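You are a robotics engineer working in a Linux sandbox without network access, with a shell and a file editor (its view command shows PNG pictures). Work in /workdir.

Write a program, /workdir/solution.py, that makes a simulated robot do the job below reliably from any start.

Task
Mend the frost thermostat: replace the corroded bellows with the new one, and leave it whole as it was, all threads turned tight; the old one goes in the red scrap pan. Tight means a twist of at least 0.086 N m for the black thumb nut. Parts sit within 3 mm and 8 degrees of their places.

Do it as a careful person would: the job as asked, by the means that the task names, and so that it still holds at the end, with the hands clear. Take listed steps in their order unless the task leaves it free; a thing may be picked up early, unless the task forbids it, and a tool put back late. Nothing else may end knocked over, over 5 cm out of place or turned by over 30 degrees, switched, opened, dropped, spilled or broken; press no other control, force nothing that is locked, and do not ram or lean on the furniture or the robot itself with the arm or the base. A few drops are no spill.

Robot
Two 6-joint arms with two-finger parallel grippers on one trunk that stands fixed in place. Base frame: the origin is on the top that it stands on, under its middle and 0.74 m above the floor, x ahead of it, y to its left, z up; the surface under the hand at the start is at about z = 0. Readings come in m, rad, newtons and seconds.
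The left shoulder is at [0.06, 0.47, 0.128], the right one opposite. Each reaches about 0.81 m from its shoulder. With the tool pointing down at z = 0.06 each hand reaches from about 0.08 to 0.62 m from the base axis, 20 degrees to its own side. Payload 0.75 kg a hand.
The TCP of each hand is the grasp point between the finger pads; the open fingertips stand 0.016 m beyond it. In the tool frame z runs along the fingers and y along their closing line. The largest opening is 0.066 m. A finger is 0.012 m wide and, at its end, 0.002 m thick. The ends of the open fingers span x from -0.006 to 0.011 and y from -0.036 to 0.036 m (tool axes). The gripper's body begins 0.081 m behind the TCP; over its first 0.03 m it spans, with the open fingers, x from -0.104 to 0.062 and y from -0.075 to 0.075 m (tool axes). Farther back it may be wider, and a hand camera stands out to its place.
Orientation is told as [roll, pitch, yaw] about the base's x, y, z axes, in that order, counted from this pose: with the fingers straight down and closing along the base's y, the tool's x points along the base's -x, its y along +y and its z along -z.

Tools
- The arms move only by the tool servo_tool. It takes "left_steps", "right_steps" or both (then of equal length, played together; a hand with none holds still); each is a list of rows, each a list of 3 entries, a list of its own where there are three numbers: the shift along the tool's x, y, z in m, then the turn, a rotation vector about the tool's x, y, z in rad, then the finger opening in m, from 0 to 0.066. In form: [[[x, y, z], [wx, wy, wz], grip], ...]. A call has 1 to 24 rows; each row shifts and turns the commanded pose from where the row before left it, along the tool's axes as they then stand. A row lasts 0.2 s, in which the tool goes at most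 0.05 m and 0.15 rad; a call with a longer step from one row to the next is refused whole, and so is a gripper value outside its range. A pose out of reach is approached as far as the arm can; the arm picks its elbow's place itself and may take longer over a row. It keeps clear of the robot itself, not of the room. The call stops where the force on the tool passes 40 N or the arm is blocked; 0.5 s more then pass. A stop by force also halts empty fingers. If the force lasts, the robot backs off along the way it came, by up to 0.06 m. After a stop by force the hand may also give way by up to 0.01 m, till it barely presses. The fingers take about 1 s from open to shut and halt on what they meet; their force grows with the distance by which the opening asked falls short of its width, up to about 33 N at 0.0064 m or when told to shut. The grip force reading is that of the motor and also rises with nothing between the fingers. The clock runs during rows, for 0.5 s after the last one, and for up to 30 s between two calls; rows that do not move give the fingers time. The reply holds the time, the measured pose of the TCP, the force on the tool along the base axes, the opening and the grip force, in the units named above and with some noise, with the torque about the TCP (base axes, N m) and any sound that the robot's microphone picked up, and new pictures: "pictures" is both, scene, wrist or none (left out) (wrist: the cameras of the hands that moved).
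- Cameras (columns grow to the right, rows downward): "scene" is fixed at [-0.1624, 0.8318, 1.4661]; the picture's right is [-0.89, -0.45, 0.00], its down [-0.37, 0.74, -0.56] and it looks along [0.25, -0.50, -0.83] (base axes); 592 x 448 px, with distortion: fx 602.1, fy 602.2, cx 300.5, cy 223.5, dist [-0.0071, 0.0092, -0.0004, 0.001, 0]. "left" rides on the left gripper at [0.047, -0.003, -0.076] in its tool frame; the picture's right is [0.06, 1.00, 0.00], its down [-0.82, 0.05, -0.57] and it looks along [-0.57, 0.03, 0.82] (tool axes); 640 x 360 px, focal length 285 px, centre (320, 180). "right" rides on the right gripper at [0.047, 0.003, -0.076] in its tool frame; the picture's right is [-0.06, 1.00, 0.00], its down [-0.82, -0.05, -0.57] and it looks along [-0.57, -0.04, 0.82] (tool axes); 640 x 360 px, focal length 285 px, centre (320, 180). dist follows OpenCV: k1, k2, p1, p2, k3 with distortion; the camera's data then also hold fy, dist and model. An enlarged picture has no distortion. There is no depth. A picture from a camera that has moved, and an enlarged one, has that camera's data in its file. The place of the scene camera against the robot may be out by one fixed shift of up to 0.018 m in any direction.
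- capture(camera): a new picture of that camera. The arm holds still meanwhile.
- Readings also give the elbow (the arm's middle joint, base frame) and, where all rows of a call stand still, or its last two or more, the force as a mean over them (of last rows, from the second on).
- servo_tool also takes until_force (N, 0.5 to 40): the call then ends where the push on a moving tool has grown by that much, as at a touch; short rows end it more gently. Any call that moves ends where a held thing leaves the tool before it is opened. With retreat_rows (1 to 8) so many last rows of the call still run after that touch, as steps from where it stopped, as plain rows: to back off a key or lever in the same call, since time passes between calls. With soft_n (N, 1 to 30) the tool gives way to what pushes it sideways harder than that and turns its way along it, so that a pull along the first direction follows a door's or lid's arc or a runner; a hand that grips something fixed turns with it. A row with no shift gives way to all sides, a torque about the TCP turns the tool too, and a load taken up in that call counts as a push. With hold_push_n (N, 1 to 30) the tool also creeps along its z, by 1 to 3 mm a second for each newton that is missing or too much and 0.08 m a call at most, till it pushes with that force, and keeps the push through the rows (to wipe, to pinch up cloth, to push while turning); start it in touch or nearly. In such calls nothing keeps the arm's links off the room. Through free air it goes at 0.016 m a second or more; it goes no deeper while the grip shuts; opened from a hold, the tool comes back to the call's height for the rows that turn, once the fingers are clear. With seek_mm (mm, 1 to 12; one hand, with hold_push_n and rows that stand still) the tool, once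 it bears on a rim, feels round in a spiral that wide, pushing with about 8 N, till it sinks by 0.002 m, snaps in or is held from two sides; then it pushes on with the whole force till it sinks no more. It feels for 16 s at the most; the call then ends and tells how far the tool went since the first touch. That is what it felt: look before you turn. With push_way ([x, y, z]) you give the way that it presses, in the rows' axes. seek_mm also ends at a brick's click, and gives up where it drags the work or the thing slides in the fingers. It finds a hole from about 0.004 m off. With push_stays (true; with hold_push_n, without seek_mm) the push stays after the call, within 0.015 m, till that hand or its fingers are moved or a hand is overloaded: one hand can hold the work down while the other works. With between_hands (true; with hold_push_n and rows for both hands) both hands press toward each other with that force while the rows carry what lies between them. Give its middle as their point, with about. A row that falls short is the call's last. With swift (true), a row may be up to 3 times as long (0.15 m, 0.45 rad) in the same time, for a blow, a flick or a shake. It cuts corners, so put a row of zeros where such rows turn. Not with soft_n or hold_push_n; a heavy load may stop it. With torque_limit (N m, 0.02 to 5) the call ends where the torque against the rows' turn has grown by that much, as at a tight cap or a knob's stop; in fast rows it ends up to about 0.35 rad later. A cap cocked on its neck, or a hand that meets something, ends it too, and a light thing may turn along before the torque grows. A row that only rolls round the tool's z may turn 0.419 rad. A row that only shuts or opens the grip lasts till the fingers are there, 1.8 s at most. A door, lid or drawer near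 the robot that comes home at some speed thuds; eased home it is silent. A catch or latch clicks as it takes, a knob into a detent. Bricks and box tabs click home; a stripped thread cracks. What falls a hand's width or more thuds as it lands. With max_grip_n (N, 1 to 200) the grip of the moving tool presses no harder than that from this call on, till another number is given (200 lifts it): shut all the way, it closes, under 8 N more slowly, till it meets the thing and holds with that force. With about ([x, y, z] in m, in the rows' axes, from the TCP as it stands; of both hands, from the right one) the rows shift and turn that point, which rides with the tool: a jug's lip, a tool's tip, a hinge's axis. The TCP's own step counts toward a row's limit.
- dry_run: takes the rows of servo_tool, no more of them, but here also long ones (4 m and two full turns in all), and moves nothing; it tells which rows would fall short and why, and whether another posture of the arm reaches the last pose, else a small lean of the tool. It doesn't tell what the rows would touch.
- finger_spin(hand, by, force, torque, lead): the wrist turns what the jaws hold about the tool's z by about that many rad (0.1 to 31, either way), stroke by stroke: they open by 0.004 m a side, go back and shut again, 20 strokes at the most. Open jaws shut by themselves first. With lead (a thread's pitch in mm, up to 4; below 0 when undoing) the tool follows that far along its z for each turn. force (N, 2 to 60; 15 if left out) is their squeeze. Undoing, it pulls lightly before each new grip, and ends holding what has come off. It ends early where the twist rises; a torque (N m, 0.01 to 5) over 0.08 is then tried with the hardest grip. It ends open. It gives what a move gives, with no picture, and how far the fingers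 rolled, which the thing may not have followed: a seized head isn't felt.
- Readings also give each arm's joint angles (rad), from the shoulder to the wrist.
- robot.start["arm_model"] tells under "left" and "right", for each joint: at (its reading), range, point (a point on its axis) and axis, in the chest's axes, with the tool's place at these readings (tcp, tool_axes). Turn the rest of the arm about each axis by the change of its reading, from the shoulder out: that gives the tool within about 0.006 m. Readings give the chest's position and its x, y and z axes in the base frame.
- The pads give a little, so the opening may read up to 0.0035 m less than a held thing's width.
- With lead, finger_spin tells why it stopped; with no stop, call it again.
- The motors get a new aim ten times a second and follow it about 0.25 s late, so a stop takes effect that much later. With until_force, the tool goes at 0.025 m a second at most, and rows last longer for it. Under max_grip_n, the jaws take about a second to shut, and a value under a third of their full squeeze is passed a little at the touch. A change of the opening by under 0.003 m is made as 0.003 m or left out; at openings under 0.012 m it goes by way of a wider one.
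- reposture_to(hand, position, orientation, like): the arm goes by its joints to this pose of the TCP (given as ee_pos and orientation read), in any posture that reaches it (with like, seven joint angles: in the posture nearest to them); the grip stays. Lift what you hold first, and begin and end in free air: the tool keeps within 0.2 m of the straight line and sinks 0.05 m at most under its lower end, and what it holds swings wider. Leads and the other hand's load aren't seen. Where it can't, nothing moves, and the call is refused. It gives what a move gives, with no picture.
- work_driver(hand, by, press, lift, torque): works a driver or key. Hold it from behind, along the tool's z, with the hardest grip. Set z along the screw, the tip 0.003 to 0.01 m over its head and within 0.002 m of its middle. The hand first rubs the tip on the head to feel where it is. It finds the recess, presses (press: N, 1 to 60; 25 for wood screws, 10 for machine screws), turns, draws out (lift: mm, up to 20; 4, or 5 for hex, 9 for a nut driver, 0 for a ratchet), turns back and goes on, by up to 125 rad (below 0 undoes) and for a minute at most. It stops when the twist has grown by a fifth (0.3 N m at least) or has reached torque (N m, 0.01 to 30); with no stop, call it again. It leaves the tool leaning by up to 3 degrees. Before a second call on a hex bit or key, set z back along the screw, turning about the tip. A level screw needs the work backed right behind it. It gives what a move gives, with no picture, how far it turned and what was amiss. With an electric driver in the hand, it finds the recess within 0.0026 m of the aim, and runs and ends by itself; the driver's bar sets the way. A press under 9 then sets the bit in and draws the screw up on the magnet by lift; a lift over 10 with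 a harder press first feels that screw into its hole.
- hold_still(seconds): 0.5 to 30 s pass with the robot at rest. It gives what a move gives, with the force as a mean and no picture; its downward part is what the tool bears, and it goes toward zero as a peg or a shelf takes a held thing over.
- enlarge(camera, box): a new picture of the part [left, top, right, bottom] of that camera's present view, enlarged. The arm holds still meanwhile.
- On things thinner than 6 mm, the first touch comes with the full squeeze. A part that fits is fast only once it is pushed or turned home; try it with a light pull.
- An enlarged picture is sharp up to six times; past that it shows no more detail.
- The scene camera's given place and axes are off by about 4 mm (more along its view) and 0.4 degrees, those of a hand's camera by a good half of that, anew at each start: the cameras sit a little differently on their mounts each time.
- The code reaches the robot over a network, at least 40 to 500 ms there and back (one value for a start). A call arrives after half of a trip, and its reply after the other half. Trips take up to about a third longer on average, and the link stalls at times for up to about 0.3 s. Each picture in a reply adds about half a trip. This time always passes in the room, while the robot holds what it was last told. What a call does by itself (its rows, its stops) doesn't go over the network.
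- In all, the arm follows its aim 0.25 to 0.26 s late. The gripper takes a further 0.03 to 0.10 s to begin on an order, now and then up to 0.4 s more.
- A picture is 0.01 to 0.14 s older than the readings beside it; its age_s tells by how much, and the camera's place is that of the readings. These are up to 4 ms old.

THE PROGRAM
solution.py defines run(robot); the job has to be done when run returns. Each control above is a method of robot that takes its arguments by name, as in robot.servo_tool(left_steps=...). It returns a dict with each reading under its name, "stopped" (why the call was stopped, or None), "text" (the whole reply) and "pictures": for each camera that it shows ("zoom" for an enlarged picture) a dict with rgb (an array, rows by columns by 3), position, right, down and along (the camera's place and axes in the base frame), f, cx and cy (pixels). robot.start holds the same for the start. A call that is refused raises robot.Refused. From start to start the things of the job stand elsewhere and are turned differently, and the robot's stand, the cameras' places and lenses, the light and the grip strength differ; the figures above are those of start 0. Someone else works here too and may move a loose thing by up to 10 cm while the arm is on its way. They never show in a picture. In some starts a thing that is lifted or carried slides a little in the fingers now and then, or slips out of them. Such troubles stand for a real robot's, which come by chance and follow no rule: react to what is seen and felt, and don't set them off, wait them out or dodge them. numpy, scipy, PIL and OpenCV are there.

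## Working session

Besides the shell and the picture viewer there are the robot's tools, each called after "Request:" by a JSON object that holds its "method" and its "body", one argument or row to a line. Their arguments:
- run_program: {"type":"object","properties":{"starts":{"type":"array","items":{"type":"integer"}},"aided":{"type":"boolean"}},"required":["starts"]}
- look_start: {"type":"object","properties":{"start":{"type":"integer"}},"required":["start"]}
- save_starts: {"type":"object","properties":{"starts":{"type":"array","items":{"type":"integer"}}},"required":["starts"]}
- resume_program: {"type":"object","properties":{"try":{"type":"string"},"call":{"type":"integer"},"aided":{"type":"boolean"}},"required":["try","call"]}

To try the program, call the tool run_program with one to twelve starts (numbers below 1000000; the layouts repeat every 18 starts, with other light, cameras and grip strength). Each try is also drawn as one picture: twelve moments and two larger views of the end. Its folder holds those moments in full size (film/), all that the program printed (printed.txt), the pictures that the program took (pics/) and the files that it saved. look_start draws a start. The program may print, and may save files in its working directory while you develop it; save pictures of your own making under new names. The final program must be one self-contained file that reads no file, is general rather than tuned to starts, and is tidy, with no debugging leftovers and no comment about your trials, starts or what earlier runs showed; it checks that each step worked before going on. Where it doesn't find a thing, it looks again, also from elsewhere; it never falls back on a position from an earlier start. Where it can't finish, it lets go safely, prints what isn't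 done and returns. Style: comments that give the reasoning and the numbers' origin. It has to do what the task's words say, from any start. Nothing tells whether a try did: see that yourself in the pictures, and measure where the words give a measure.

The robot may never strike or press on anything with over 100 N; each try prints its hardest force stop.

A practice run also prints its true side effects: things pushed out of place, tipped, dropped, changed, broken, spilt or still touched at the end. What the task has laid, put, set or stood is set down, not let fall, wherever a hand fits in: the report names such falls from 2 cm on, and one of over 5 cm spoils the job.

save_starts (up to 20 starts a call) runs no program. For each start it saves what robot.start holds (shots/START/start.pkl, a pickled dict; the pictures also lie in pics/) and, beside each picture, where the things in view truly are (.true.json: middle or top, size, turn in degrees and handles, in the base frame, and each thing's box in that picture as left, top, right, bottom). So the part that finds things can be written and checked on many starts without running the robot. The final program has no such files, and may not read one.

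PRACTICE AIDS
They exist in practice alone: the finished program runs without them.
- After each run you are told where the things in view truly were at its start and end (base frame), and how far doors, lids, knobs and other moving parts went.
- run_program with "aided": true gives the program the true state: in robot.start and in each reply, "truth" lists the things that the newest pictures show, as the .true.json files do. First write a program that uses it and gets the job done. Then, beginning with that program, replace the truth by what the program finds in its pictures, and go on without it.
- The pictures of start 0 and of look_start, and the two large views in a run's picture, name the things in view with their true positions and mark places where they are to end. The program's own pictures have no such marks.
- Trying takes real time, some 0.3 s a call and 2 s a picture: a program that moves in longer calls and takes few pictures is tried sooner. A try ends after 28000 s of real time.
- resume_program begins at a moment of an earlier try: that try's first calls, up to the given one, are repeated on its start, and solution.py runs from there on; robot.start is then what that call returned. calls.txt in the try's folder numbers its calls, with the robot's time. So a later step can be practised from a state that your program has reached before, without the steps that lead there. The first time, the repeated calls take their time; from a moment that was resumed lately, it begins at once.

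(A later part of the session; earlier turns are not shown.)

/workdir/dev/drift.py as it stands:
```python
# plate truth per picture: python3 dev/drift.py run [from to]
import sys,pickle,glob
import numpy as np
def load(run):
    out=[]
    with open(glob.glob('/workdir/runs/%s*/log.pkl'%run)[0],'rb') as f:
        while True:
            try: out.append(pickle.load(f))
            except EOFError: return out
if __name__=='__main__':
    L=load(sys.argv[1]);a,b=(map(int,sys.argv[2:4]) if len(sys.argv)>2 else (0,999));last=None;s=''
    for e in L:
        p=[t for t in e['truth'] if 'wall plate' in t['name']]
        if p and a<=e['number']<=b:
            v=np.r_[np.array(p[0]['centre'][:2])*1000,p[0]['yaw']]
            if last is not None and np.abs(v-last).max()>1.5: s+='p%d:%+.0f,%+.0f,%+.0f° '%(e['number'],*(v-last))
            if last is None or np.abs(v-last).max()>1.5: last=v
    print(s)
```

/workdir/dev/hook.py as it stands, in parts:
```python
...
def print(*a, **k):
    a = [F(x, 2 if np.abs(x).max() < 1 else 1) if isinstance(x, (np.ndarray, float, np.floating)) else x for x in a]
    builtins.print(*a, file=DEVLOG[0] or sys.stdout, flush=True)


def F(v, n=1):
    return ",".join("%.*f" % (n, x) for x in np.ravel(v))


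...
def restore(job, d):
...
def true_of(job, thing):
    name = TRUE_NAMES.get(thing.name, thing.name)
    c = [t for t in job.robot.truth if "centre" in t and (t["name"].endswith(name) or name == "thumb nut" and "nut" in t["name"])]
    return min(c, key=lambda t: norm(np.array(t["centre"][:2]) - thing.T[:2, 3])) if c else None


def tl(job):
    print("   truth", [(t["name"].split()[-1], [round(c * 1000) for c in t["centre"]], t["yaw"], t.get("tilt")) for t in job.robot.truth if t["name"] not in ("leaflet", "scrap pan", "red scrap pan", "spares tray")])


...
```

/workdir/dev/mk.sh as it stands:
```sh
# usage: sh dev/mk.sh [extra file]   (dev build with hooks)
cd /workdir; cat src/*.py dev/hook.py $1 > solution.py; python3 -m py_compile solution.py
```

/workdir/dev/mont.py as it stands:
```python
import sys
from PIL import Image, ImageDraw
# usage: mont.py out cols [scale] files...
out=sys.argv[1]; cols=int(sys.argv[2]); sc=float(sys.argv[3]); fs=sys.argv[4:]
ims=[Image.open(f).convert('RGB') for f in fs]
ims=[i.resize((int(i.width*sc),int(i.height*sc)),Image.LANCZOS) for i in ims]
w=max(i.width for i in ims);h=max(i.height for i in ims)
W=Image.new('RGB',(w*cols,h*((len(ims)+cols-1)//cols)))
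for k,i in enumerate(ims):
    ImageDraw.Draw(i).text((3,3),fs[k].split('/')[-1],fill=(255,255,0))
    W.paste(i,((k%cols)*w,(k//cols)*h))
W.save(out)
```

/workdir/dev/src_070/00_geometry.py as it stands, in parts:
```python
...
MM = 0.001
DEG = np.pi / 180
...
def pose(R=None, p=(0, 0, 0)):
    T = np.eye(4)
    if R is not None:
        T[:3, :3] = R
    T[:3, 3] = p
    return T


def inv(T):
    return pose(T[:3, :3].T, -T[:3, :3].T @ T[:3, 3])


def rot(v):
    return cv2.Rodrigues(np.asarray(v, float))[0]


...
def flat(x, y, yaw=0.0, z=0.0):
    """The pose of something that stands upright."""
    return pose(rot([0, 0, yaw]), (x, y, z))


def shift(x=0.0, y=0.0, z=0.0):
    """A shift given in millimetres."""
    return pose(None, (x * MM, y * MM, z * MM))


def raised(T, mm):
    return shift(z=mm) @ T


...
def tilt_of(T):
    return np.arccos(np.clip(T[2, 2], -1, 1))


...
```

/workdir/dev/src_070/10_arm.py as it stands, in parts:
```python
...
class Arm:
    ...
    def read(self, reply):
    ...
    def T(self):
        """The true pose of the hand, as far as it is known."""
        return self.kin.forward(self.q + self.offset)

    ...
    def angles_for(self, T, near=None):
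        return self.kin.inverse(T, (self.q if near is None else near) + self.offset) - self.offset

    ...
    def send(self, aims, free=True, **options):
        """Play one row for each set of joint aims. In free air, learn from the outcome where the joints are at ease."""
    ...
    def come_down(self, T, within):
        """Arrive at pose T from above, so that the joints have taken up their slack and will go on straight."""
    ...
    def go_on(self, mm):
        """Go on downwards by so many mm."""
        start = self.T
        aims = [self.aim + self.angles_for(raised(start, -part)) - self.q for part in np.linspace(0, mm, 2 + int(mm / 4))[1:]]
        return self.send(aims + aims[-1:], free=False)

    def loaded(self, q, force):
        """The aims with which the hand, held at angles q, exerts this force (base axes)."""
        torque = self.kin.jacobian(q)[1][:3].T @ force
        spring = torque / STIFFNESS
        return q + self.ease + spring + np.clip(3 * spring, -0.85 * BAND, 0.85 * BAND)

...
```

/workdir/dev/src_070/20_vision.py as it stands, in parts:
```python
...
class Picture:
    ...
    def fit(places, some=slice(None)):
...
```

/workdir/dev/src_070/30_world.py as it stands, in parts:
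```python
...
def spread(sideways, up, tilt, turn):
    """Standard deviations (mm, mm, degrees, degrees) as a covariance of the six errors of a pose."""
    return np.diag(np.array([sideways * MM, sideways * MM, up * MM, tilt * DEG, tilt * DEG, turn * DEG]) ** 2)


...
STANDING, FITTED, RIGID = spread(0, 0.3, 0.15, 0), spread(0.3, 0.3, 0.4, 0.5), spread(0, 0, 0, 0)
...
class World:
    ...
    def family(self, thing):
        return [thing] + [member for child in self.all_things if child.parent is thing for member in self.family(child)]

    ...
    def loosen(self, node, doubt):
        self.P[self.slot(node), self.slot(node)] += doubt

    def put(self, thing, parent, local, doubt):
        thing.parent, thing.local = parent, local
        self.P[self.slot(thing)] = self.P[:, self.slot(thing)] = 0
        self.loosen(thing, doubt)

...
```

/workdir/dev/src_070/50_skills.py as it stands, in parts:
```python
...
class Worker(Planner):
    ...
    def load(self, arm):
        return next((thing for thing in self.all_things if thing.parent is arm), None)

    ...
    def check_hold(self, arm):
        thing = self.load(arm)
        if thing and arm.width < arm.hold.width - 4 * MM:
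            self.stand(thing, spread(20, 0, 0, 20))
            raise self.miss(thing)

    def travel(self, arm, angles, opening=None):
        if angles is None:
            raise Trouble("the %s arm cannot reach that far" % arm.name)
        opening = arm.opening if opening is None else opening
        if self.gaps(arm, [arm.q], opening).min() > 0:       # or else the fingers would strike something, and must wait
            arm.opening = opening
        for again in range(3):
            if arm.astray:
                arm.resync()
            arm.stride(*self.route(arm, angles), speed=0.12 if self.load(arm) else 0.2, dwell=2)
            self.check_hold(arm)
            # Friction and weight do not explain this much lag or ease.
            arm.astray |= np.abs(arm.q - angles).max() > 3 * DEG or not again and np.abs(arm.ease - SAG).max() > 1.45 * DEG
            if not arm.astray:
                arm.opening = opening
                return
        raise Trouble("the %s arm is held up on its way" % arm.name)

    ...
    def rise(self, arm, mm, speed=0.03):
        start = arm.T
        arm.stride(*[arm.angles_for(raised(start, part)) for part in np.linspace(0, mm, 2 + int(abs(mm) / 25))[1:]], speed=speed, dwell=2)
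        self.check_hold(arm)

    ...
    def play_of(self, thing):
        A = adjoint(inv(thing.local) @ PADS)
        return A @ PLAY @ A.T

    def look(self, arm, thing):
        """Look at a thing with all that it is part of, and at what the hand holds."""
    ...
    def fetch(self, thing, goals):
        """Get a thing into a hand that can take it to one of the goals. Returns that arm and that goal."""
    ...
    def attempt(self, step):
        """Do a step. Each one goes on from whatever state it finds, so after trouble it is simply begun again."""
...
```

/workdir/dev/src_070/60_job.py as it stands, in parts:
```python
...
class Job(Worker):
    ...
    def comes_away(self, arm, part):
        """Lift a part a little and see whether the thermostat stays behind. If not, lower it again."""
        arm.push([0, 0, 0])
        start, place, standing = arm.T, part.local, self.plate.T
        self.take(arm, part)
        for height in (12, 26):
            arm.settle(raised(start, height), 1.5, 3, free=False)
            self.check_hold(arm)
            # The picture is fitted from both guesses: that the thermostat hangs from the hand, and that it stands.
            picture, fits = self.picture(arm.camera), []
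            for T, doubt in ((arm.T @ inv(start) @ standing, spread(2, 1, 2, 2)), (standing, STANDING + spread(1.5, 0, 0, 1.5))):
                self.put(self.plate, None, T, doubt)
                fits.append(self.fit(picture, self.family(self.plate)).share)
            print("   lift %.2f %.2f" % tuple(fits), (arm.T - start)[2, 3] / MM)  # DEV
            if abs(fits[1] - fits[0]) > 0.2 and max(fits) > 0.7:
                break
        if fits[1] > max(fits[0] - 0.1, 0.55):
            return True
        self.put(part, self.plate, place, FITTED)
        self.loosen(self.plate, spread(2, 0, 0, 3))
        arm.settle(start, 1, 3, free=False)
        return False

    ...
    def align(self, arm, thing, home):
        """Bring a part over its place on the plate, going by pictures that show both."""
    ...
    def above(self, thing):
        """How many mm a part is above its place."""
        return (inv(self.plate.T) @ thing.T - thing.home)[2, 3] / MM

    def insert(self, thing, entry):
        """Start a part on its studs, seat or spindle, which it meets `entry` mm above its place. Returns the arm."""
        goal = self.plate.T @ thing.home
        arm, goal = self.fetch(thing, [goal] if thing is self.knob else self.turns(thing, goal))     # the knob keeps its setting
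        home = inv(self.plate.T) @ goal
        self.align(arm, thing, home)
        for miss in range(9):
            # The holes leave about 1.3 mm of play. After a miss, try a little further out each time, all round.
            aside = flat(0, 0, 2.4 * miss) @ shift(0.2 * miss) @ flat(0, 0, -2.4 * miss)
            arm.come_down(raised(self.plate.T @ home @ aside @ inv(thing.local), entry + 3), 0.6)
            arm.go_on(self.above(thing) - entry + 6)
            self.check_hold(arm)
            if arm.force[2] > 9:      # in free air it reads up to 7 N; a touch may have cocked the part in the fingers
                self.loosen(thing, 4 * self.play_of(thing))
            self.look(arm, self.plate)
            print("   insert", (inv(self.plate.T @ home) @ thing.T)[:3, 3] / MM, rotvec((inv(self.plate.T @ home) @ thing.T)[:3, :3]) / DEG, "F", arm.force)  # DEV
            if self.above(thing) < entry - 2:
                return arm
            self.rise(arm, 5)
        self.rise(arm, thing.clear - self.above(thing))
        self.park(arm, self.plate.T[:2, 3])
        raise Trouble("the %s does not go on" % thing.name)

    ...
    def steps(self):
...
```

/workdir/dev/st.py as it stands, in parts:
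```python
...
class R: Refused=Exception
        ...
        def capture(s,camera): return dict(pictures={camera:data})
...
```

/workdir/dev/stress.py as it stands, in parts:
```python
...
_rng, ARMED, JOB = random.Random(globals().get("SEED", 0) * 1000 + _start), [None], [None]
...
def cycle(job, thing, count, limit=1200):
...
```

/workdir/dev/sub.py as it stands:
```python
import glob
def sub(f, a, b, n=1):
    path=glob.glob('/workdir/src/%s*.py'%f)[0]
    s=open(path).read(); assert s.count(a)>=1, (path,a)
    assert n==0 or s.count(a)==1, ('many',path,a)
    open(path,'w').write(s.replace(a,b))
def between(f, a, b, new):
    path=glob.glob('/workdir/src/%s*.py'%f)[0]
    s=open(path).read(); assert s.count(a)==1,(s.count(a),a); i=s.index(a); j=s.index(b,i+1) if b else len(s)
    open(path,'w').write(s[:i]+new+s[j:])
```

```bash
cd /workdir; sed -n 530,560p runs/070_start414/dev.txt | cut -c1-150; cat dev/inserr.py; cat dev/st.py; python3 dev/mont.py /tmp/m.jpg 2 0.7 runs/070_start418/v_06[6789]_*.jpg
```

```text
      come_down 0.04,-0.43,-0.85 -0.02,-0.18,0.03
  p184 c834 r knob 0.98 n=165 d=-0.0,0.0,-0.0 0.1 e -7,-3,0 -0
  p184 c834 r thermo 0.96 n=73 d=-0.1,0.2,-0.0 0.0 e -7,-3,-0 -0
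   dial 0 0.85 -0.15 1244
   insert -0.1,0.3,8.5 -0.07,0.15,0.04 F 1.2,4.3,18.9
      come_down 0.0,-1.8,-1.5 -0.53,0.01,-0.47
      come_down -0.62,0.23,0.75 -0.12,0.16,0.01
      come_down 0.27,-0.83,-0.99 -0.02,-0.13,0.04
      come_down -0.21,-0.04,0.98 -0.02,-0.03,-0.05
  p185 c841 r knob 0.98 n=164 d=0.0,0.0,0.1 0.1 e -6,-2,-0 -0
  p185 c841 r thermo 0.96 n=73 d=-0.8,0.3,0.2 0.1 e -7,-3,-0 -0
   dial 0 0.85 -0.15 1242
   insert -1.1,0.2,8.8 0.15,0.22,0.16 F 1.2,3.1,14.1
      come_down -0.3,-1.4,0.6 -0.21,0.05,-0.13
      come_down -0.3,-1.1,-0.7 -0.14,0.04,-0.03
      come_down 0.50,0.50,-0.37 -0.23,-0.09,-0.12
      come_down 0.37,-0.79,-0.68 -0.01,-0.14,-0.20
  p186 c848 r knob 0.98 n=165 d=0.0,0.0,-0.0 0.0 e -6,-3,2 -0
  p186 c848 r thermo 0.96 n=72 d=-0.4,0.0,0.0 0.0 e -7,-4,-0 -0
   dial 0 0.85 -0.15 1244
   insert 0.1,0.1,7.9 0.07,0.22,0.19 F 2.1,4.7,16.1
      come_down -0.9,-1.8,-1.7 -0.47,0.06,-0.09
      come_down 0.2,-1.2,-1.0 -0.38,0.11,-0.24
      come_down 0.71,-0.96,-0.17 0.09,-0.14,-0.03
      come_down -0.86,0.82,0.23 -0.13,-0.08,0.03
  p187 c855 r knob 0.98 n=164 d=-0.0,-0.0,0.0 0.1 e -6,-3,-0 -0
  p187 c855 r thermo 0.97 n=72 d=0.1,-0.1,-0.1 0.0 e -7,-3,-0 1
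   dial 0 0.85 -0.15 1238
   insert 0.3,2.1,9.1 0.02,0.38,0.01 F -0.2,-4.1,13.5
      come_down -1.2,-2.4,-1.6 -0.56,-0.11,-0.19
      come_down 0.26,-0.40,0.50 -0.36,-0.04,-0.06
# error of (held part - plate) against the truth, in the hand's level axes, after re-running look offline
exec(open('/workdir/dev/st.py').read())
import builtins
which=sys.argv[1]; runs=sys.argv[2:]
print=lambda *a,**k:None
for run in runs:
    L=load(run); out=[]
    d=glob.glob('/workdir/runs/%s*'%run)[0]
    r=R();r.start=pickle.load(open(d+'/start.pkl','rb'));job=Job(r)
    thing={'knob':job.knob,'cover':job.cover,'bridge':job.bridge,'new':job.new,'nut0':job.nuts[0],'nut1':job.nuts[1]}[which]
    for e in L[len(L)//2:]:
        restore(job,e['state'])
        if thing.parent not in job.arms or e['camera']!=thing.parent.name: continue
        off=(inv(job.plate.T@thing.home)@thing.T)[:3,3]
        if norm(off[:2])>0.006: continue
        data=dict(e['data']);data['rgb']=cv2.imdecode(data['rgb'],1)
        r.capture=lambda camera:dict(pictures={camera:data}); r.truth=e['truth']
        arm=thing.parent
        try: job.look(arm,job.plate)
        except Trouble: pass
        t,p=true_of(job,thing),true_of(job,job.plate)
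        if t is None or p is None: continue
        mid=np.array([0,0,(thing.skin[:,2].min()+thing.skin[:,2].max())/2])
        est=apply(thing.T,mid)-job.plate.T[:3,3]; tru=np.array(t['centre'])-np.r_[p['centre'][:2],0]
        az=arm.camera.T[:3,2]*[1,1,0];az/=norm(az)
        err=(est-tru)*1000
        out.append("%.1f,%.1f,%.1f"%(err@az,err@np.cross([0,0,1],az),err[2]))
        tilt=np.arccos(-arm.T[2,2])/DEG*np.sign(arm.T[:3,2]@az)
    builtins.print(run,"tilt %.0f"%tilt if out else '',' | '.join(out[:9]))
# offline: job = state(run, mark or picture number)
import pickle,sys,glob
sys.path.insert(0,'/workdir/dev')
exec(''.join(open(f).read() for f in sorted(glob.glob('/workdir/src/*.py'))))
exec(open('/workdir/dev/hook.py').read().split('_picture, _observe')[0])
from drift import load
class R: Refused=Exception
def state(run,mark=None,pic=None):
    d=glob.glob('/workdir/runs/%s*'%run)[0]
    r=R();r.start=pickle.load(open(d+'/start.pkl','rb'));job=Job(r)
    if pic is None: restore(job,pickle.load(open(d+'/state_%s.pkl'%mark,'rb')));return job
    e=[e for e in load(run) if e['number']==pic][0];restore(job,e['state'])
    data=dict(e['data']);data['rgb']=cv2.imdecode(data['rgb'],1)
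    class Cam:
        def capture(s,camera): return dict(pictures={camera:data})
        def enlarge(s,camera,box): return dict(pictures={'zoom':data})
    r.capture=Cam().capture;r.enlarge=Cam().enlarge;r.truth=e['truth']
    cam=job.scene if e['camera']=='scene' else [a.camera for a in job.arms if a.name==e['camera']][0]
    return job,job.picture(cam)
```

View /tmp/m.jpg

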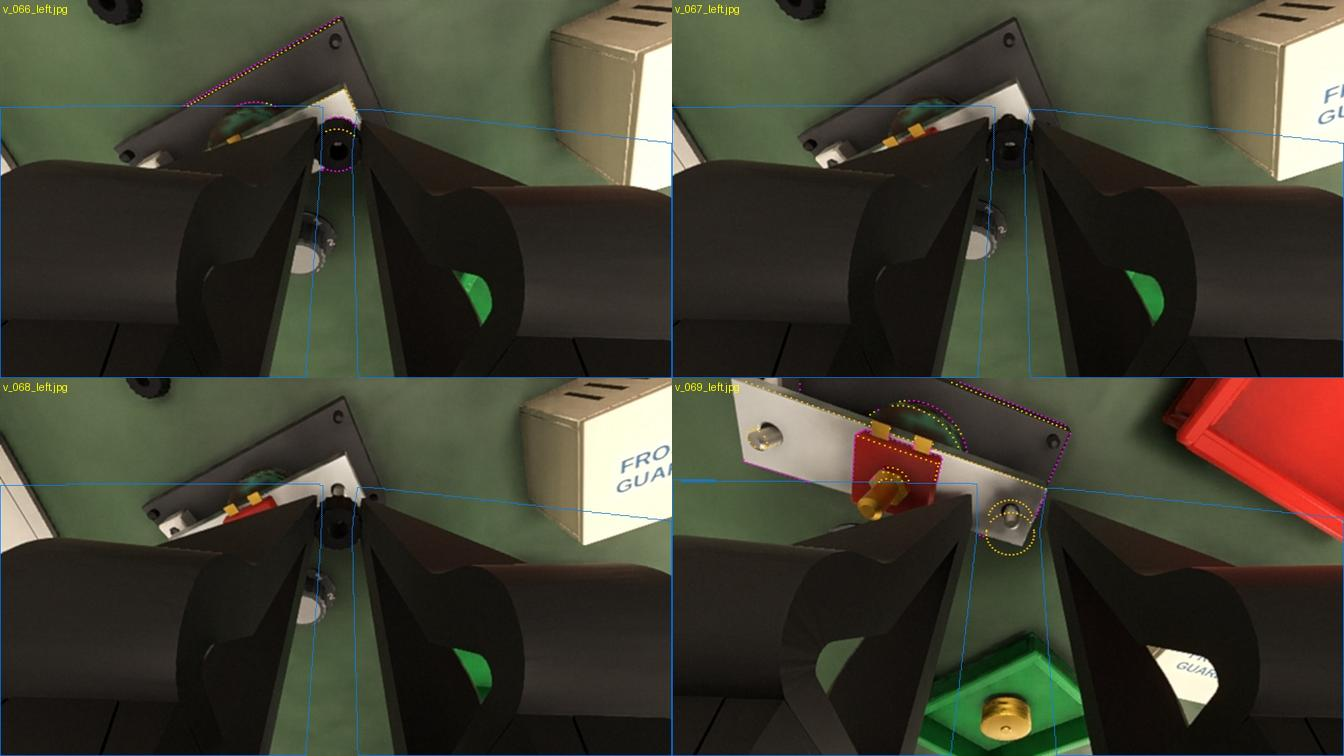

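```bash
cd /workdir; grep -H "^   lift" runs/0[5-7]*/dev.txt | awk '{print $1,$3,$4,$5}' | sed 's/runs.//; s/.dev.txt://' | awk '{printf "%s %s %s %s | ", $1,$2,$3,$4; if (NR%4==0) print ""}'; echo; OMP_NUM_THREADS=1 python3 dev/inserr.py knob 070_start402 070_start403 070_start405 070_start408 070_start409 070_start410 070_start412 070_start413 070_start414 070_start415 070_start418; for r in runs/070*; do echo $r $(awk '/^STEP/{s=$2} /^   insert/{n[s]++} END{for(k=9;k<16;k++) printf "%d:%d ",k,n[k]}' $r/dev.txt); done 2>/dev/null
```

```text
051_start13 0.92 0.86 0.34 | 051_start13 0.91 0.86 -0.78 | 052_start0 0.37 0.91 12.4 | 052_start0 0.30 0.85 11.7 | 
052_start0 0.90 0.95 1.1 | 052_start0 0.81 0.86 0.18 | 052_start1 0.56 0.94 12.0 | 052_start1 0.27 0.89 14.2 | 
052_start1 0.92 0.65 0.00 | 052_start1 0.83 0.61 -0.96 | 052_start3 0.47 0.94 11.1 | 052_start3 0.26 0.77 9.6 | 
052_start3 0.84 0.59 0.27 | 053_start10 0.53 0.93 12.0 | 053_start10 0.52 0.90 10.0 | 053_start13 0.86 0.83 2.6 | 
053_start3 0.54 0.94 10.2 | 053_start3 0.40 0.89 8.6 | 054_start104 0.48 0.86 10.2 | 054_start104 0.53 0.86 12.5 | 
054_start104 0.51 0.89 11.5 | 054_start13 0.62 0.87 11.6 | 054_start13 0.31 0.89 11.5 | 059_start110 0.51 0.88 10.8 | 
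059_start110 0.58 0.89 10.8 | 059_start119 0.75 0.94 10.6 | 059_start119 0.20 0.93 24.8 | 059_start122 0.56 0.83 11.8 | 
059_start122 0.39 0.87 10.9 | 062_start200 0.47 0.89 11.1 | 062_start202 0.26 0.90 11.8 | 062_start202 0.17 0.60 11.5 | 
062_start202 0.38 0.76 24.1 | 062_start204 0.43 0.90 10.9 | 062_start204 0.41 0.89 11.0 | 062_start205 0.40 0.91 9.7 | 
062_start205 0.69 0.66 9.7 | 062_start205 0.41 0.60 25.0 | 063_start206 0.47 0.89 11.0 | 063_start206 0.51 0.85 10.8 | 
063_start207 0.55 0.87 10.1 | 063_start207 0.62 0.90 10.6 | 063_start208 0.59 0.91 10.4 | 063_start208 0.57 0.79 10.8 | 
063_start209 0.53 0.91 10.6 | 063_start209 0.61 0.81 10.3 | 063_start210 0.72 0.87 10.3 | 063_start210 0.15 0.91 25.7 | 
063_start210 0.50 0.86 11.0 | 063_start212 0.43 0.85 11.0 | 063_start212 0.44 0.88 11.6 | 063_start215 0.80 0.93 10.9 | 
063_start215 0.62 0.94 24.1 | 063_start215 0.55 0.88 10.1 | 063_start218 0.42 0.88 9.7 | 063_start218 0.41 0.89 11.6 | 
064_start306 0.36 0.87 11.2 | 064_start306 0.28 0.84 11.9 | 064_start307 0.60 0.85 12.2 | 064_start307 0.40 0.87 11.5 | 
064_start311 0.53 0.76 10.2 | 064_start311 0.37 0.82 10.3 | 064_start312 0.56 0.84 10.0 | 064_start312 0.39 0.90 12.4 | 
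064_start317 0.72 0.94 11.0 | 064_start317 0.40 0.87 12.7 | 064_start319 0.82 0.90 10.6 | 064_start319 0.47 0.91 25.4 | 
064_start319 0.32 0.90 12.3 | 064_start321 0.72 0.90 9.3 | 064_start321 0.30 0.89 23.3 | 064_start321 0.43 0.79 11.8 | 
064_start322 0.69 0.89 10.3 | 064_start322 0.44 0.88 24.6 | 064_start322 0.29 0.88 11.2 | 064_start323 0.76 0.94 11.3 | 
064_start323 0.64 0.91 24.3 | 064_start323 0.61 0.68 10.4 | 064_start323 0.22 0.75 24.6 | 067_start309 0.94 0.31 8.3 | 
067_start309 0.86 0.94 10.3 | 067_start309 0.18 0.94 23.6 | 067_start309 0.29 0.69 8.1 | 067_start309 0.56 0.77 23.0 | 
070_start402 0.45 0.88 10.5 | 070_start402 0.43 0.87 10.4 | 070_start403 0.40 0.90 10.0 | 070_start403 0.62 0.82 9.6 | 
070_start405 0.45 0.82 10.9 | 070_start405 0.59 0.89 10.1 | 070_start408 0.47 0.89 10.0 | 070_start408 0.57 0.71 10.5 | 
070_start408 0.28 0.68 24.6 | 070_start409 0.86 0.89 10.6 | 070_start409 0.48 0.87 24.4 | 070_start409 0.26 0.87 11.4 | 
070_start410 0.34 0.81 11.4 | 070_start410 0.44 0.90 12.2 | 070_start412 0.71 0.94 10.6 | 070_start412 0.34 0.89 11.2 | 
070_start413 0.64 0.94 13.6 | 070_start413 0.37 0.80 10.1 | 070_start414 0.33 0.88 11.6 | 070_start414 0.29 0.86 10.9 | 
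070_start415 0.56 0.94 11.1 | 070_start415 0.42 0.86 12.4 | 070_start418 0.34 0.86 11.5 | 070_start418 0.08 0.45 10.6 | 
070_start418 0.37 0.43 24.3 | 
070_start402 tilt 2 -1.0,-0.0,0.2 | -0.6,0.4,0.0 | -0.3,-0.5,-0.9 | 0.1,-0.4,-0.6 | 0.5,-0.4,-1.3 | 0.0,-0.2,-1.1
070_start403 tilt 11 0.2,0.7,0.9 | 0.2,0.6,1.1 | 0.7,0.2,0.1
070_start405 tilt 0 -0.2,-0.5,0.6 | -0.1,-0.5,0.3 | -0.8,-0.7,-0.4
070_start408 tilt 1 -0.3,0.2,-0.4 | -0.1,0.1,-0.7 | -0.0,-0.5,0.2 | -0.3,0.0,-0.4 | 0.1,-0.5,-0.3 | -0.2,-0.0,0.1 | -0.2,-0.5,0.1 | 0.3,0.2,0.2 | -0.4,-0.6,-0.7
070_start409 tilt 1 1.2,0.1,0.2 | 0.9,-0.8,-0.6 | 0.6,-0.4,0.2
070_start410 tilt 1 -0.2,0.1,-0.0 | 0.0,-0.4,0.3 | 0.2,0.6,0.8
070_start412 tilt 12 -0.1,-0.2,-0.2 | -0.2,0.1,-0.5 | 0.8,0.3,-1.1 | 0.4,0.5,-1.1 | 1.0,-0.1,-0.1
070_start413 tilt 1 -0.2,-0.2,-0.1 | 0.4,-0.8,-0.6 | 0.9,0.5,-0.4
070_start414 tilt 4 -0.6,1.0,0.3 | -0.6,0.0,0.1 | -0.5,0.1,-0.3 | -1.1,0.3,-0.0 | -1.1,0.5,-0.3 | -0.2,0.4,-0.5 | -0.2,0.3,-0.0 | -1.1,0.4,0.0 | 0.5,0.3,-1.1
070_start415 tilt 1 -0.1,0.4,-0.0 | 0.7,0.4,0.1
070_start418 tilt 8 -0.8,-0.8,0.1 | -1.3,-0.1,-0.0 | 0.4,0.7,-0.9 | 0.4,-0.3,0.1
runs/070_start402 9:1 10:2 11:1 12:1 13:0 14:1 15:5
runs/070_start403 9:1 10:1 11:1 12:2 13:0 14:1 15:1
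runs/070_start405 9:1 10:1 11:1 12:1 13:0 14:1 15:1
runs/070_start408 9:1 10:1 11:1 12:1 13:0 14:1 15:9
runs/070_start409 9:1 10:1 11:1 12:1 13:0 14:1 15:2
runs/070_start410 9:1 10:1 11:1 12:2 13:0 14:1 15:1
runs/070_start412 9:1 10:1 11:1 12:1 13:0 14:1 15:4
runs/070_start413 9:1 10:1 11:1 12:2 13:0 14:1 15:2
runs/070_start414 9:1 10:2 11:1 12:1 13:0 14:1 15:18
runs/070_start415 9:1 10:1 11:2 12:1 13:0 14:1 15:1
runs/070_start418 9:1 10:1 11:1 12:2 13:0 14:1 15:2
```

```bash
cd /workdir; cat > /tmp/k.py <<'EOF'
exec(open('/workdir/dev/st.py').read())
import builtins
L=load('070_start414')
builtins.print([t for t in L[170]['truth']][:4])
EOF
python3 /tmp/k.py; for r in runs/070*; do echo $r; awk '/^STEP/{s=$2} /^   insert/{ if (s==15) print "    ",$2,$3,$5}' $r/dev.txt; done 2>/dev/null
```

```text
[{'name': 'thermostat wall plate', 'centre': [0.123, -0.011, 0.024], 'size': [0.124, 0.056, 0.049], 'yaw': -78.0, 'tilt': 0, 'foot_top_z': [0.0, 0.049]}, {'name': 'new bellows', 'centre': [0.125, -0.019, 0.021], 'size': [0.038, 0.038, 0.021], 'yaw': -105.0, 'tilt': 0, 'foot_top_z': [0.011, 0.032]}, {'name': 'switch bridge', 'centre': [0.125, -0.019, 0.05], 'size': [0.094, 0.024, 0.035], 'yaw': -79.0, 'tilt': 0, 'foot_top_z': [0.033, 0.068]}, {'name': 'vented cover', 'centre': [0.123, -0.011, 0.034], 'size': [0.124, 0.056, 0.047], 'yaw': -79.0, 'tilt': 0, 'foot_top_z': [0.01, 0.057]}]
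runs/070_start402
     1.3,-0.3,9.4 0.14,0.10,0.09 2.3,6.7,18.3
     -0.2,0.3,8.5 0.12,-0.33,-0.21 1.4,6.5,18.3
     0.2,0.2,8.8 0.00,-0.12,-0.16 0.1,6.3,17.7
     1.3,0.7,9.1 0.03,-0.29,0.19 1.3,7.3,17.6
     -0.5,-0.4,2.3 -0.23,-0.02,-0.83 1.0,3.0,4.9
runs/070_start403
     -0.3,-0.2,3.6 -0.17,0.08,0.33 2.3,2.7,6.4
runs/070_start405
     -0.2,0.4,2.1 -0.28,0.18,0.17 -0.2,1.9,5.2
runs/070_start408
     -0.5,-0.0,9.8 0.01,0.84,-0.15 1.0,7.2,18.0
     0.1,0.3,9.6 -0.01,0.04,-0.24 1.2,1.3,12.9
     0.2,-1.0,9.1 -0.14,0.33,0.05 1.5,5.1,13.8
     0.4,-0.5,9.1 -0.36,0.53,0.03 0.5,4.4,16.2
     -1.1,-0.4,9.6 -0.03,0.06,0.05 1.8,4.0,17.5
     0.6,-0.8,8.6 -0.30,0.33,-0.11 1.0,5.6,14.8
     -1.1,1.2,9.7 -0.12,0.31,-0.15 2.1,5.8,17.9
     -0.1,-1.3,8.8 -0.16,0.12,-0.44 1.7,6.2,15.2
     1.2,-0.7,3.8 -0.05,0.12,0.04 -0.2,1.6,4.7
runs/070_start409
     -0.5,0.2,8.8 0.15,0.16,-0.18 2.0,4.3,19.0
     -0.3,-0.2,2.7 0.03,-0.23,0.16 1.7,2.2,5.9
runs/070_start410
     0.4,-0.2,3.2 0.18,-0.04,0.01 2.1,-3.0,5.7
runs/070_start412
     -1.0,0.6,8.1 -5.3,-5.5,0.0 3.9,6.3,16.9
     -0.5,0.7,8.4 -1.8,-2.0,0.1 2.8,3.6,13.9
     -0.8,0.6,8.4 0.39,0.33,-0.19 -0.1,0.9,15.1
     0.3,0.2,3.4 -0.19,-0.07,-0.09 1.6,1.6,4.9
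runs/070_start413
     -0.2,0.4,8.9 0.09,-0.16,0.06 -1.0,-1.0,12.7
     0.6,-0.3,5.1 0.28,0.03,0.17 -0.3,-2.2,4.8
runs/070_start414
     0.6,-0.5,9.5 0.07,-0.35,-0.08 2.2,-7.7,18.2
     -0.3,-0.2,9.2 0.03,-0.31,0.09 0.3,-6.3,16.8
     0.0,-0.7,9.4 -0.09,-0.23,-0.05 1.7,-6.9,19.3
     0.1,0.4,9.2 -0.53,0.11,0.05 1.6,-6.9,18.7
     -0.3,0.3,9.0 -0.21,-0.31,0.02 0.8,-4.1,10.6
     1.6,-0.2,9.4 -0.20,-0.28,-0.41 0.6,-7.3,20.0
     0.4,1.4,9.5 -0.24,-0.58,0.06 0.3,-8.4,18.1
     -0.1,-1.3,9.4 -0.15,-0.68,0.04 1.1,-6.7,17.5
     1.7,1.2,9.1 -0.22,-0.11,0.02 1.1,-6.4,17.3
     -0.0,0.2,8.7 0.5,-1.3,-0.0 1.7,5.5,18.9
     -0.0,0.3,8.8 0.13,-0.31,-0.03 0.8,5.9,16.0
     -1.0,-0.5,9.4 0.07,0.29,-0.20 0.2,3.7,16.9
     -0.1,0.3,8.5 -0.07,0.15,0.04 1.2,4.3,18.9
     -1.1,0.2,8.8 0.15,0.22,0.16 1.2,3.1,14.1
     0.1,0.1,7.9 0.07,0.22,0.19 2.1,4.7,16.1
     0.3,2.1,9.1 0.02,0.38,0.01 -0.2,-4.1,13.5
     -1.8,-1.3,9.3 0.02,0.43,0.15 0.9,2.0,16.3
     0.6,0.4,3.6 -0.01,0.36,-0.71 1.2,4.0,5.3
runs/070_start415
     -0.1,0.3,3.6 0.16,-0.34,-0.86 1.6,1.8,5.9
runs/070_start418
     -0.0,0.9,8.6 -5.8,0.3,0.1 4.2,-5.8,15.3
     0.5,1.0,3.6 -0.1,0.0,1.3 1.7,-3.7,4.3
```

```bash
cd /workdir; grep "MARK 15" runs/070_start414/dev.txt; cat > /tmp/x.py <<'EOF'
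RESUME, FIRST, LAST = ("070_start414", "15"), 4, 4


def extra(job):
    thing, entry = job.knob, 9.2
    goal = job.plate.T @ thing.home
    arm, goal = job.fetch(thing, [goal])
    home = inv(job.plate.T) @ goal
    job.align(arm, thing, home)
    off = lambda: (inv(job.plate.T @ home) @ thing.T)[:3, 3] / MM
    for k in range(24):
        aside = flat(0, 0, 2.4 * k) @ shift(0.7) @ flat(0, 0, -2.4 * k)
        arm.come_down(raised(job.plate.T @ home @ aside @ inv(thing.local), entry + 3), 0.6)
        arm.go_on(job.above(thing) - entry + 6)
        job.look(arm, job.plate)
        print("XX", k, "insert", off(), "F", arm.force)
        if job.above(thing) > entry - 2:
            start, aim, q, centre, P0 = arm.T, arm.aim, arm.q, pose(None, thing.T[:3, 3]), job.plate.T
            kind = "ABC"[k % 3]
            if kind == "A":
                Ts = [centre @ flat(0, 0, a * DEG) @ inv(centre) @ start for a in (4, 8, 12, 8, 4, 0, -4, -8, -12, -8, -4, 0, 0)]
            elif kind == "B":
                Ts = [shift(r * np.cos(a), r * np.sin(a)) @ start for a, r in zip(np.arange(20) * 0.7, np.r_[np.linspace(1.5, 4, 18), 0, 0])]
            else:
                Ts = [centre @ pose(rot(np.array([np.cos(a), np.sin(a), 0]) * r * DEG)) @ inv(centre) @ start for a, r in zip(np.arange(20) * 0.7, np.r_[np.linspace(1, 2, 18), 0, 0])]
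            arm.send([aim + arm.angles_for(T) - q for T in Ts], free=False)
            job.loosen(thing, 4 * job.play_of(thing))
            job.look(arm, job.plate)
            print("XX    ", kind, off(), "F", arm.force, "plate", (job.plate.T - P0)[:2, 3] / MM, "tilt", tilt_of(thing.T) / DEG)
        job.rise(arm, entry + 5 - job.above(thing))
EOF
sh dev/mk.sh /tmp/x.py
```

```text
MARK 15 call 719 t 1410.0
```

Request:
{"method": "resume_program", "body": {
  "try": "070_start414",
  "call": 719,
  "aided": true
}}

```text
start 414: the program ran to its end; ended at 1749 s after 201 calls; force stops 0; side effects: fr knob is still touched; picture: runs/071_start414/film.png
truly, at the start (base frame, m): thermostat wall plate middle [0.13, 0.006, 0.025], turned -73.0 degrees; new bellows middle [0.194, 0.198, 0.015], turned -117.0 degrees; vented cover middle [0.13, 0.006, 0.034], turned -73.0 degrees; temperature knob middle [0.132, -0.002, 0.067], turned -73.0 degrees; red scrap pan top [0.18, -0.158, 0.004], turned 83.0 degrees; leaflet middle [0.571, 0.02, 0.133], turned -109.0 degrees; scrap pan middle [0.18, -0.158, 0.015], turned 83.0 degrees; spares tray middle [0.194, 0.198, 0.012], turned -117.0 degrees
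truly, at the end (base frame, m): thermostat wall plate middle [0.122, -0.02, 0.025], turned -79.0 degrees; vented cover middle [0.122, -0.02, 0.034], turned -79.0 degrees; temperature knob middle [0.123, -0.03, 0.081], turned -78.0 degrees; corroded bellows middle [0.182, -0.163, 0.015], turned -126.0 degrees; red scrap pan top [0.182, -0.164, 0.004], turned 85.0 degrees; scrap pan middle [0.182, -0.164, 0.015], turned 85.0 degrees; spares tray middle [0.194, 0.198, 0.012], turned -117.0 degrees; leaflet middle [0.571, 0.02, 0.133], turned -109.0 degrees
```

```bash
cd /workdir; grep -E "XX|heard|Error|TROUBLE|END" runs/071_start414/dev.txt | cut -c1-150
```

```text
XX 0 insert 1.2,-0.3,9.8 F 0.7,-0.1,13.5
XX     A 2.2,-0.3,9.5 F -1.4,10.4,7.2 plate -0.10,-0.15 tilt 0.58
XX 1 insert 0.4,0.8,9.5 F 1.3,-3.2,11.4
XX     B 2.0,0.6,9.5 F 1.7,-12.4,14.9 plate -0.01,-0.10 tilt 0.39
XX 2 insert 0.9,-0.9,9.3 F 1.1,-7.4,17.6
XX     C 1.4,-0.9,9.5 F 1.1,-10.2,17.3 plate -0.02,-0.22 tilt 0.66
XX 3 insert 1.0,0.9,9.4 F 1.5,-7.3,17.2
XX     A 2.5,0.4,9.4 F 1.3,-7.7,15.5 plate -0.00,-0.16 tilt 0.77
XX 4 insert 0.4,-0.6,9.3 F 1.2,-9.6,16.8
XX     B 1.3,-0.6,9.4 F 1.6,-9.7,16.9 plate 0.08,-0.14 tilt 0.74
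XX 5 insert 0.8,-0.2,9.4 F 0.4,-6.5,19.0
XX     C 1.5,-0.1,9.4 F 1.2,-8.9,17.8 plate 0.20,-0.36 tilt 0.55
XX 6 insert 1.0,0.7,9.3 F 1.3,-8.4,16.7
XX     A 1.7,0.6,9.4 F 0.9,-1.5,10.4 plate -0.02,0.03 tilt 0.88
XX 7 insert 0.6,-0.2,9.5 F 2.4,-6.5,18.7
XX     B 2.0,-0.4,9.5 F 0.5,-10.7,17.9 plate -0.16,-0.22 tilt 0.96
XX 8 insert 0.8,0.0,9.4 F 1.2,-4.8,19.0
XX     C 1.5,0.1,9.4 F 1.0,-6.2,18.8 plate 0.09,-0.34 tilt 0.62
XX 9 insert -0.6,-0.1,8.5 F 0.9,-7.5,17.3
XX     A -1.4,0.4,1.3 F -0.3,2.2,1.1 plate -0.22,-0.25 tilt 0.43
XX 10 insert 0.8,-1.4,9.4 F 1.0,-7.0,18.1
XX     B 2.6,-1.4,9.3 F 0.5,-9.5,15.5 plate 0.04,-0.25 tilt 0.47
XX 11 insert 1.0,0.4,9.4 F 1.5,-8.9,16.3
XX     C 1.4,0.5,9.4 F 0.3,-7.5,16.5 plate 0.08,-0.26 tilt 0.52
XX 12 insert 0.3,-0.3,9.3 F 1.8,-7.9,15.9
XX     A 0.9,-0.4,9.6 F 0.9,-7.3,11.7 plate 0.14,-0.19 tilt 0.89
XX 13 insert 1.3,-0.5,9.4 F 0.8,-6.3,18.8
XX     B 2.6,-0.6,9.4 F 0.7,-11.6,18.0 plate -0.17,-0.18 tilt 0.64
XX 14 insert -0.0,0.4,8.9 F 1.2,-6.8,18.3
XX     C -1.1,0.6,-0.1 F 0.2,-7.1,8.0 plate 0.35,0.14 tilt 0.37
XX 15 insert 1.2,-0.8,9.5 F 0.6,-5.0,16.4
XX     A 1.9,-0.8,9.6 F 0.4,-3.9,12.9 plate 0.07,-0.07 tilt 1.2
XX 16 insert 1.0,0.7,9.2 F 2.0,-6.9,18.7
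XX     B 2.9,0.4,9.3 F 1.5,-10.5,17.9 plate -0.22,-0.28 tilt 0.93
XX 17 insert -0.6,0.2,8.3 F 1.0,-8.0,17.5
XX     C -1.5,0.1,0.3 F 0.6,-5.8,7.9 plate -0.69,1.00 tilt 0.83
XX 18 insert 1.3,-1.2,9.6 F 2.3,-7.8,15.9
XX     A 2.1,-1.2,9.7 F 0.5,3.5,7.3 plate 0.02,-0.19 tilt 1.2
XX 19 insert -0.6,0.2,8.7 F 0.7,-7.3,17.0
XX     B -0.92,0.43,0.07 F 0.6,-11.0,7.7 plate 0.19,-0.54 tilt 0.63
XX 20 insert -0.1,-0.0,8.8 F 1.3,-6.3,17.1
XX     C -1.0,-0.1,0.2 F 1.8,-10.8,11.6 plate -1.00,0.33 tilt 0.36
XX 21 insert 1.1,0.1,9.7 F 0.7,-6.9,17.3
XX     A 1.6,0.1,9.7 F 0.1,2.1,9.9 plate -0.01,-0.18 tilt 0.91
XX 22 insert -0.2,0.3,8.7 F 0.1,-7.5,18.1
XX     B -0.53,0.32,-0.05 F 1.0,-10.2,8.0 plate 0.1,-1.2 tilt 0.21
XX 23 insert 1.2,-0.8,9.4 F 1.3,-6.3,17.8
XX     C 1.8,-0.8,9.4 F 0.3,-7.9,17.8 plate -0.08,-0.26 tilt 0.64
END calls 920 pictures 53 real 729
```

```bash
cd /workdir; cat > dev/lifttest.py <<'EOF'
exec(open('/workdir/dev/st.py').read())
import builtins,re
print=lambda *a,**k:None
for run in sys.argv[1:]:
    L=load(run); d=glob.glob('/workdir/runs/%s*'%run)[0]
    text=open(d+'/dev.txt').read().split('\n'); last=0; pics=[]
    for l in text:
        m=re.match(r'\s+p(\d+) ',l)
        if m: last=int(m[1]); base=last
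        if l.startswith('   lift'): last+=1; pics.append((base,last,l.split()[1:]))
    r=R();r.start=pickle.load(open(d+'/start.pkl','rb'));job=Job(r); byn={e['number']:e for e in L}
    for base,n,old in pics:
        restore(job,byn[base]['state']); arm=[a for a in job.arms if a.name==byn[n]['camera']][0]; start=arm.T
        restore(job,byn[base+1]['state']); standing=job.plate.T
        e=byn[n]; restore(job,e['state'])
        data=dict(e['data']);data['rgb']=cv2.imdecode(data['rgb'],1); r.capture=lambda camera:dict(pictures={camera:data})
        picture=job.picture(arm.camera); out=[]
        for unseen in (0.3,0.8):
            for T, doubt in ((arm.T @ inv(start) @ standing, spread(2, 1, 2, 2)), (standing, STANDING + spread(1.5, 0, 0, 1.5))):
                job.put(job.plate, None, T, doubt)
                out.append(job.fit(picture, job.family(job.plate),unseen).share)
        t=true_of(job,job.plate)
        builtins.print(run,n,old,F(out,2),t and t['foot_top_z'],t and t['tilt'], len(picture.last[1]))
EOF
OMP_NUM_THREADS=1 python3 dev/lifttest.py 070_start418 070_start408 070_start409 067_start309 062_start205 062_start202 064_start323 070_start413
```

```text
Traceback (most recent call last):
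  File "/workdir/dev/lifttest.py", line 22, in <module>
    t=true_of(job,job.plate)
  File "<string>", line 68, in true_of
AttributeError: 'R' object has no attribute 'truth'
```

```bash
cd /workdir; sed -i "s/e=byn\[n\]; restore/e=byn[n]; r.truth=e['truth']; restore/" dev/lifttest.py; OMP_NUM_THREADS=1 python3 dev/lifttest.py 070_start418 070_start408 070_start409 067_start309 062_start205 062_start202 064_start323 070_start413
```

```text
070_start418 44 ['0.34', '0.86', '11.5'] 0.30,0.86,0.32,0.88 [0.0, 0.049] 0 392
070_start418 67 ['0.08', '0.45', '10.6'] 0.22,0.45,0.50,0.70 [0.0, 0.049] 0 128
070_start418 68 ['0.37', '0.43', '24.3'] 0.42,0.43,0.73,0.70 [0.0, 0.049] 0 124
070_start408 48 ['0.47', '0.89', '10.0'] 0.48,0.89,0.50,0.90 [0.0, 0.049] 0 264
070_start408 71 ['0.57', '0.71', '10.5'] 0.57,0.71,0.59,0.75 [0.0, 0.049] 0 167
070_start408 72 ['0.28', '0.68', '24.6'] 0.29,0.70,0.32,0.74 [0.0, 0.049] 0 167
070_start409 47 ['0.86', '0.89', '10.6'] 0.86,0.89,0.88,0.92 [0.0, 0.049] 0 204
070_start409 48 ['0.48', '0.87', '24.4'] 0.48,0.87,0.52,0.90 [0.0, 0.049] 0 238
070_start409 70 ['0.26', '0.87', '11.4'] 0.26,0.87,0.28,0.89 [0.0, 0.049] 0 322
067_start309 22 ['0.94', '0.31', '8.3'] 0.94,0.29,0.97,0.31 [0.007, 0.058] 1 352
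067_start309 25 ['0.86', '0.94', '10.3'] 0.89,0.94,0.92,0.97 [0.0, 0.049] 0 198
067_start309 26 ['0.18', '0.94', '23.6'] 0.20,0.94,0.22,0.97 [0.0, 0.049] 0 192
067_start309 48 ['0.29', '0.69', '8.1'] 0.43,0.69,0.48,0.74 [0.0, 0.049] 0 251
067_start309 49 ['0.56', '0.77', '23.0'] 0.44,0.77,0.47,0.81 [0.0, 0.049] 0 300
062_start205 43 ['0.40', '0.91', '9.7'] 0.38,0.91,0.40,0.93 [0.0, 0.049] 0 374
062_start205 65 ['0.69', '0.66', '9.7'] 0.39,0.66,0.60,0.85 [0.0, 0.049] 0 167
062_start205 66 ['0.41', '0.60', '25.0'] 0.42,0.60,0.66,0.73 [0.0, 0.049] 0 184
062_start202 44 ['0.26', '0.90', '11.8'] 0.35,0.90,0.37,0.92 [0.0, 0.049] 0 427
062_start202 67 ['0.17', '0.60', '11.5'] 0.26,0.60,0.47,0.78 [0.0, 0.049] 0 179
062_start202 68 ['0.38', '0.76', '24.1'] 0.37,0.76,0.43,0.89 [0.0, 0.049] 0 188
064_start323 43 ['0.76', '0.94', '11.3'] 0.76,0.93,0.79,0.96 [0.0, 0.049] 0 254
064_start323 44 ['0.64', '0.91', '24.3'] 0.63,0.92,0.66,0.94 [0.0, 0.049] 0 284
064_start323 75 ['0.61', '0.68', '10.4'] 0.62,0.69,0.66,0.73 [0.0, 0.049] 0 196
064_start323 76 ['0.22', '0.75', '24.6'] 0.22,0.75,0.24,0.79 [0.0, 0.049] 0 210
070_start413 46 ['0.64', '0.94', '13.6'] 0.76,0.94,0.78,0.97 [0.0, 0.049] 0 282
070_start413 76 ['0.37', '0.80', '10.1'] 0.37,0.80,0.38,0.84 [0.0, 0.049] 0 212
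```

```bash
cd /workdir; grep -l "left the tool" runs/*/dev.txt | while read f; do echo $f $(awk '/^STEP/{s=$2} /left the tool/{printf "step%s ", s}' $f); done; ls -d runs/05[2-9]* runs/06* runs/07* | wc -l; cat dev/stress.py dev/s1.py; cat runs/070_start414/printed.txt; ls runs/070_start414 | head -20
```

```text
runs/045_start13/dev.txt step
runs/050_start13/dev.txt step
runs/054_start104/dev.txt step6
runs/059_start110/dev.txt step8
57


# ---- stress harness: emulated slip-outs at a random carried distance
import os, random
_start = int(os.getcwd().split("start")[-1]) if "start" in os.getcwd() else -1
_rng, ARMED, JOB = random.Random(globals().get("SEED", 0) * 1000 + _start), [None], [None]
_play = Arm.play


def truth_of(job, thing):
    job.robot.capture(camera="scene")
    t = true_of(job, thing)
    if t is None: return "not in scene truth"
    return "at %s on plate %s yaw %s tilt %s z %s" % (F(np.array(t["centre"]) * 1000, 0), F(apply(inv(job.plate.T), t["centre"]) * 1000, 0), t["yaw"], t.get("tilt"), t["foot_top_z"])


def play_(self, steps, aims, **options):
    job = JOB[0]
    if ARMED[0] is not None and job.load(self) and self.opening == self.told_opening:
        for k, (move, turn) in enumerate(steps):
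            ARMED[0] -= norm(move)
            if ARMED[0] < 0:
                ARMED[0], thing, w = None, job.load(self), min(self.width + 0.008, 0.066)
                steps, aims = steps + [STILL] * 2, aims + aims[-1:] * 2
                rows = [[np.asarray(m).tolist(), np.asarray(t).tolist(), 0.0 if i < k else w] for i, (m, t) in enumerate(steps[:k + 2])]
                reply = job.robot.servo_tool(**{self.name + "_steps": rows + [[[0, 0, 0], [0, 0, 0], 0.0]]})
                self.aim = aims[k + 1]; self.read(reply)
                print("   DROP", thing.name, "from", (inv(job.plate.T) @ thing.T)[:3, 3] / MM, "->", truth_of(job, thing))
                raise Trouble("something has slipped from the %s hand" % self.name)
    return _play(self, steps, aims, **options)


Arm.play = play_


def carry_in(job, thing):
    arm, goal = job.fetch(thing, job.turns(thing, job.plate.T @ thing.home))
    job.retire(arm.other)
    job.travel(arm, arm.reach(raised(goal @ inv(thing.local), thing.clear)))


def cycle(job, thing, count, limit=1200):
    JOB[0], t0 = job, time.time()
    for i in range(count):
        for name, step in (("in", lambda: carry_in(job, thing)), ("out", lambda: job.lay_aside(thing))):
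            t1 = time.time()
            if t1 - t0 > limit: break
            far = norm((job.plate.T @ thing.home - thing.T)[:2, 3])
            ARMED[0] = _rng.uniform(0.01, 0.13) if name == "out" else _rng.uniform(0.4, 1) * (far + thing.clear * MM + thing.home[2, 3])
            mark(job, "%s_%d%s" % (thing.name.split()[-1], i, name))
            job.attempt(step)
            print("CYCLE", thing.name, i, name, "tries", job.tries, "missed" if ARMED[0] is not None else "", "real %.0f" % (time.time() - t1))
    ARMED[0] = None
    job.attempt(lambda: job.lay_aside(thing))
RESUME, FIRST, LAST = ("059_start122", "6"), 6, 6
def extra(job):
    for prepare, thing, count in ((lambda: job.lay_aside(job.bridge), job.bridge, 5), (job.scrap_old, job.new, 5)):
        try:
            if prepare: job.attempt(prepare)
            cycle(job, thing, count, 500)
        except Trouble as trouble:
            ARMED[0] = None; print("CYCLE FAILED", thing.name, trouble); job.attempt(job.stand_down); job.lost = []
    job.robot.capture(camera="scene"); tl(job)
troubles 1 ['The thermostat is mended.']
calls.txt
dev.txt
film
film.png
log.pkl
pics
printed.txt
solution.py
start.pkl
state_0.pkl
state_1.pkl
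state_10.pkl
state_11.pkl
state_12.pkl
state_13.pkl
state_14.pkl
state_15.pkl
state_16.pkl
state_17.pkl
state_2.pkl
```

```bash
cd /workdir; cat > /tmp/e.py <<'EOF'
import sys; sys.path.insert(0,'/workdir/dev')
from sub import *
sub('10','''    def loaded(self, q, force):''','''    def rock(self, point, angle):
        """Lean the hand all round about a point, while it presses on as before."""
        pivot, start = pose(None, point), self.T
        leans = [rot(angle * np.array([np.cos(way), np.sin(way), 0])) for way in np.arange(18) * 40 * DEG] + [np.eye(3)] * 2
        return self.send([self.aim + self.angles_for(pivot @ pose(lean) @ inv(pivot) @ start) - self.q for lean in leans], free=False)

    def loaded(self, q, force):''')
sub('60','''            self.check_hold(arm)
            if arm.force[2] > 9:      # in free air it reads up to 7 N; a touch may have cocked the part in the fingers
                self.loosen(thing, 4 * self.play_of(thing))
''','''            if arm.force[2] > 9:      # in free air it reads up to 7 N; a touch may have cocked the part in the fingers
                self.loosen(thing, 4 * self.play_of(thing))
                if thing is self.knob:       # it has hardly any play, but slides in from 1 mm off when rocked
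                    arm.rock(thing.T[:3, 3], 1.8 * DEG)
            self.check_hold(arm)
''')
sub('60','fits.append(self.fit(picture, self.family(self.plate)).share)','fits.append(self.fit(picture, self.family(self.plate), unseen=0.8).share)')
EOF
python3 /tmp/e.py; cat > dev/s2.py <<'EOF'
RESUME, FIRST, LAST = ("070_start414", "15"), 6, 6
def extra(job):
    for thing, count in ((job.knob, 8),):
        try:
            cycle(job, thing, count, 900)
        except Trouble as trouble:
            ARMED[0] = None; print("CYCLE FAILED", thing.name, trouble); job.attempt(job.stand_down); job.lost = []
    job.robot.capture(camera="scene"); tl(job)
    for what, step in job.steps()[15:]:
        print("STEP", what); job.attempt(step)
    job.attempt(job.stand_down)
EOF
(echo SEED=1; cat dev/stress.py dev/s2.py) > /tmp/x.py; sh dev/mk.sh /tmp/x.py
```

```text
(no output)
```

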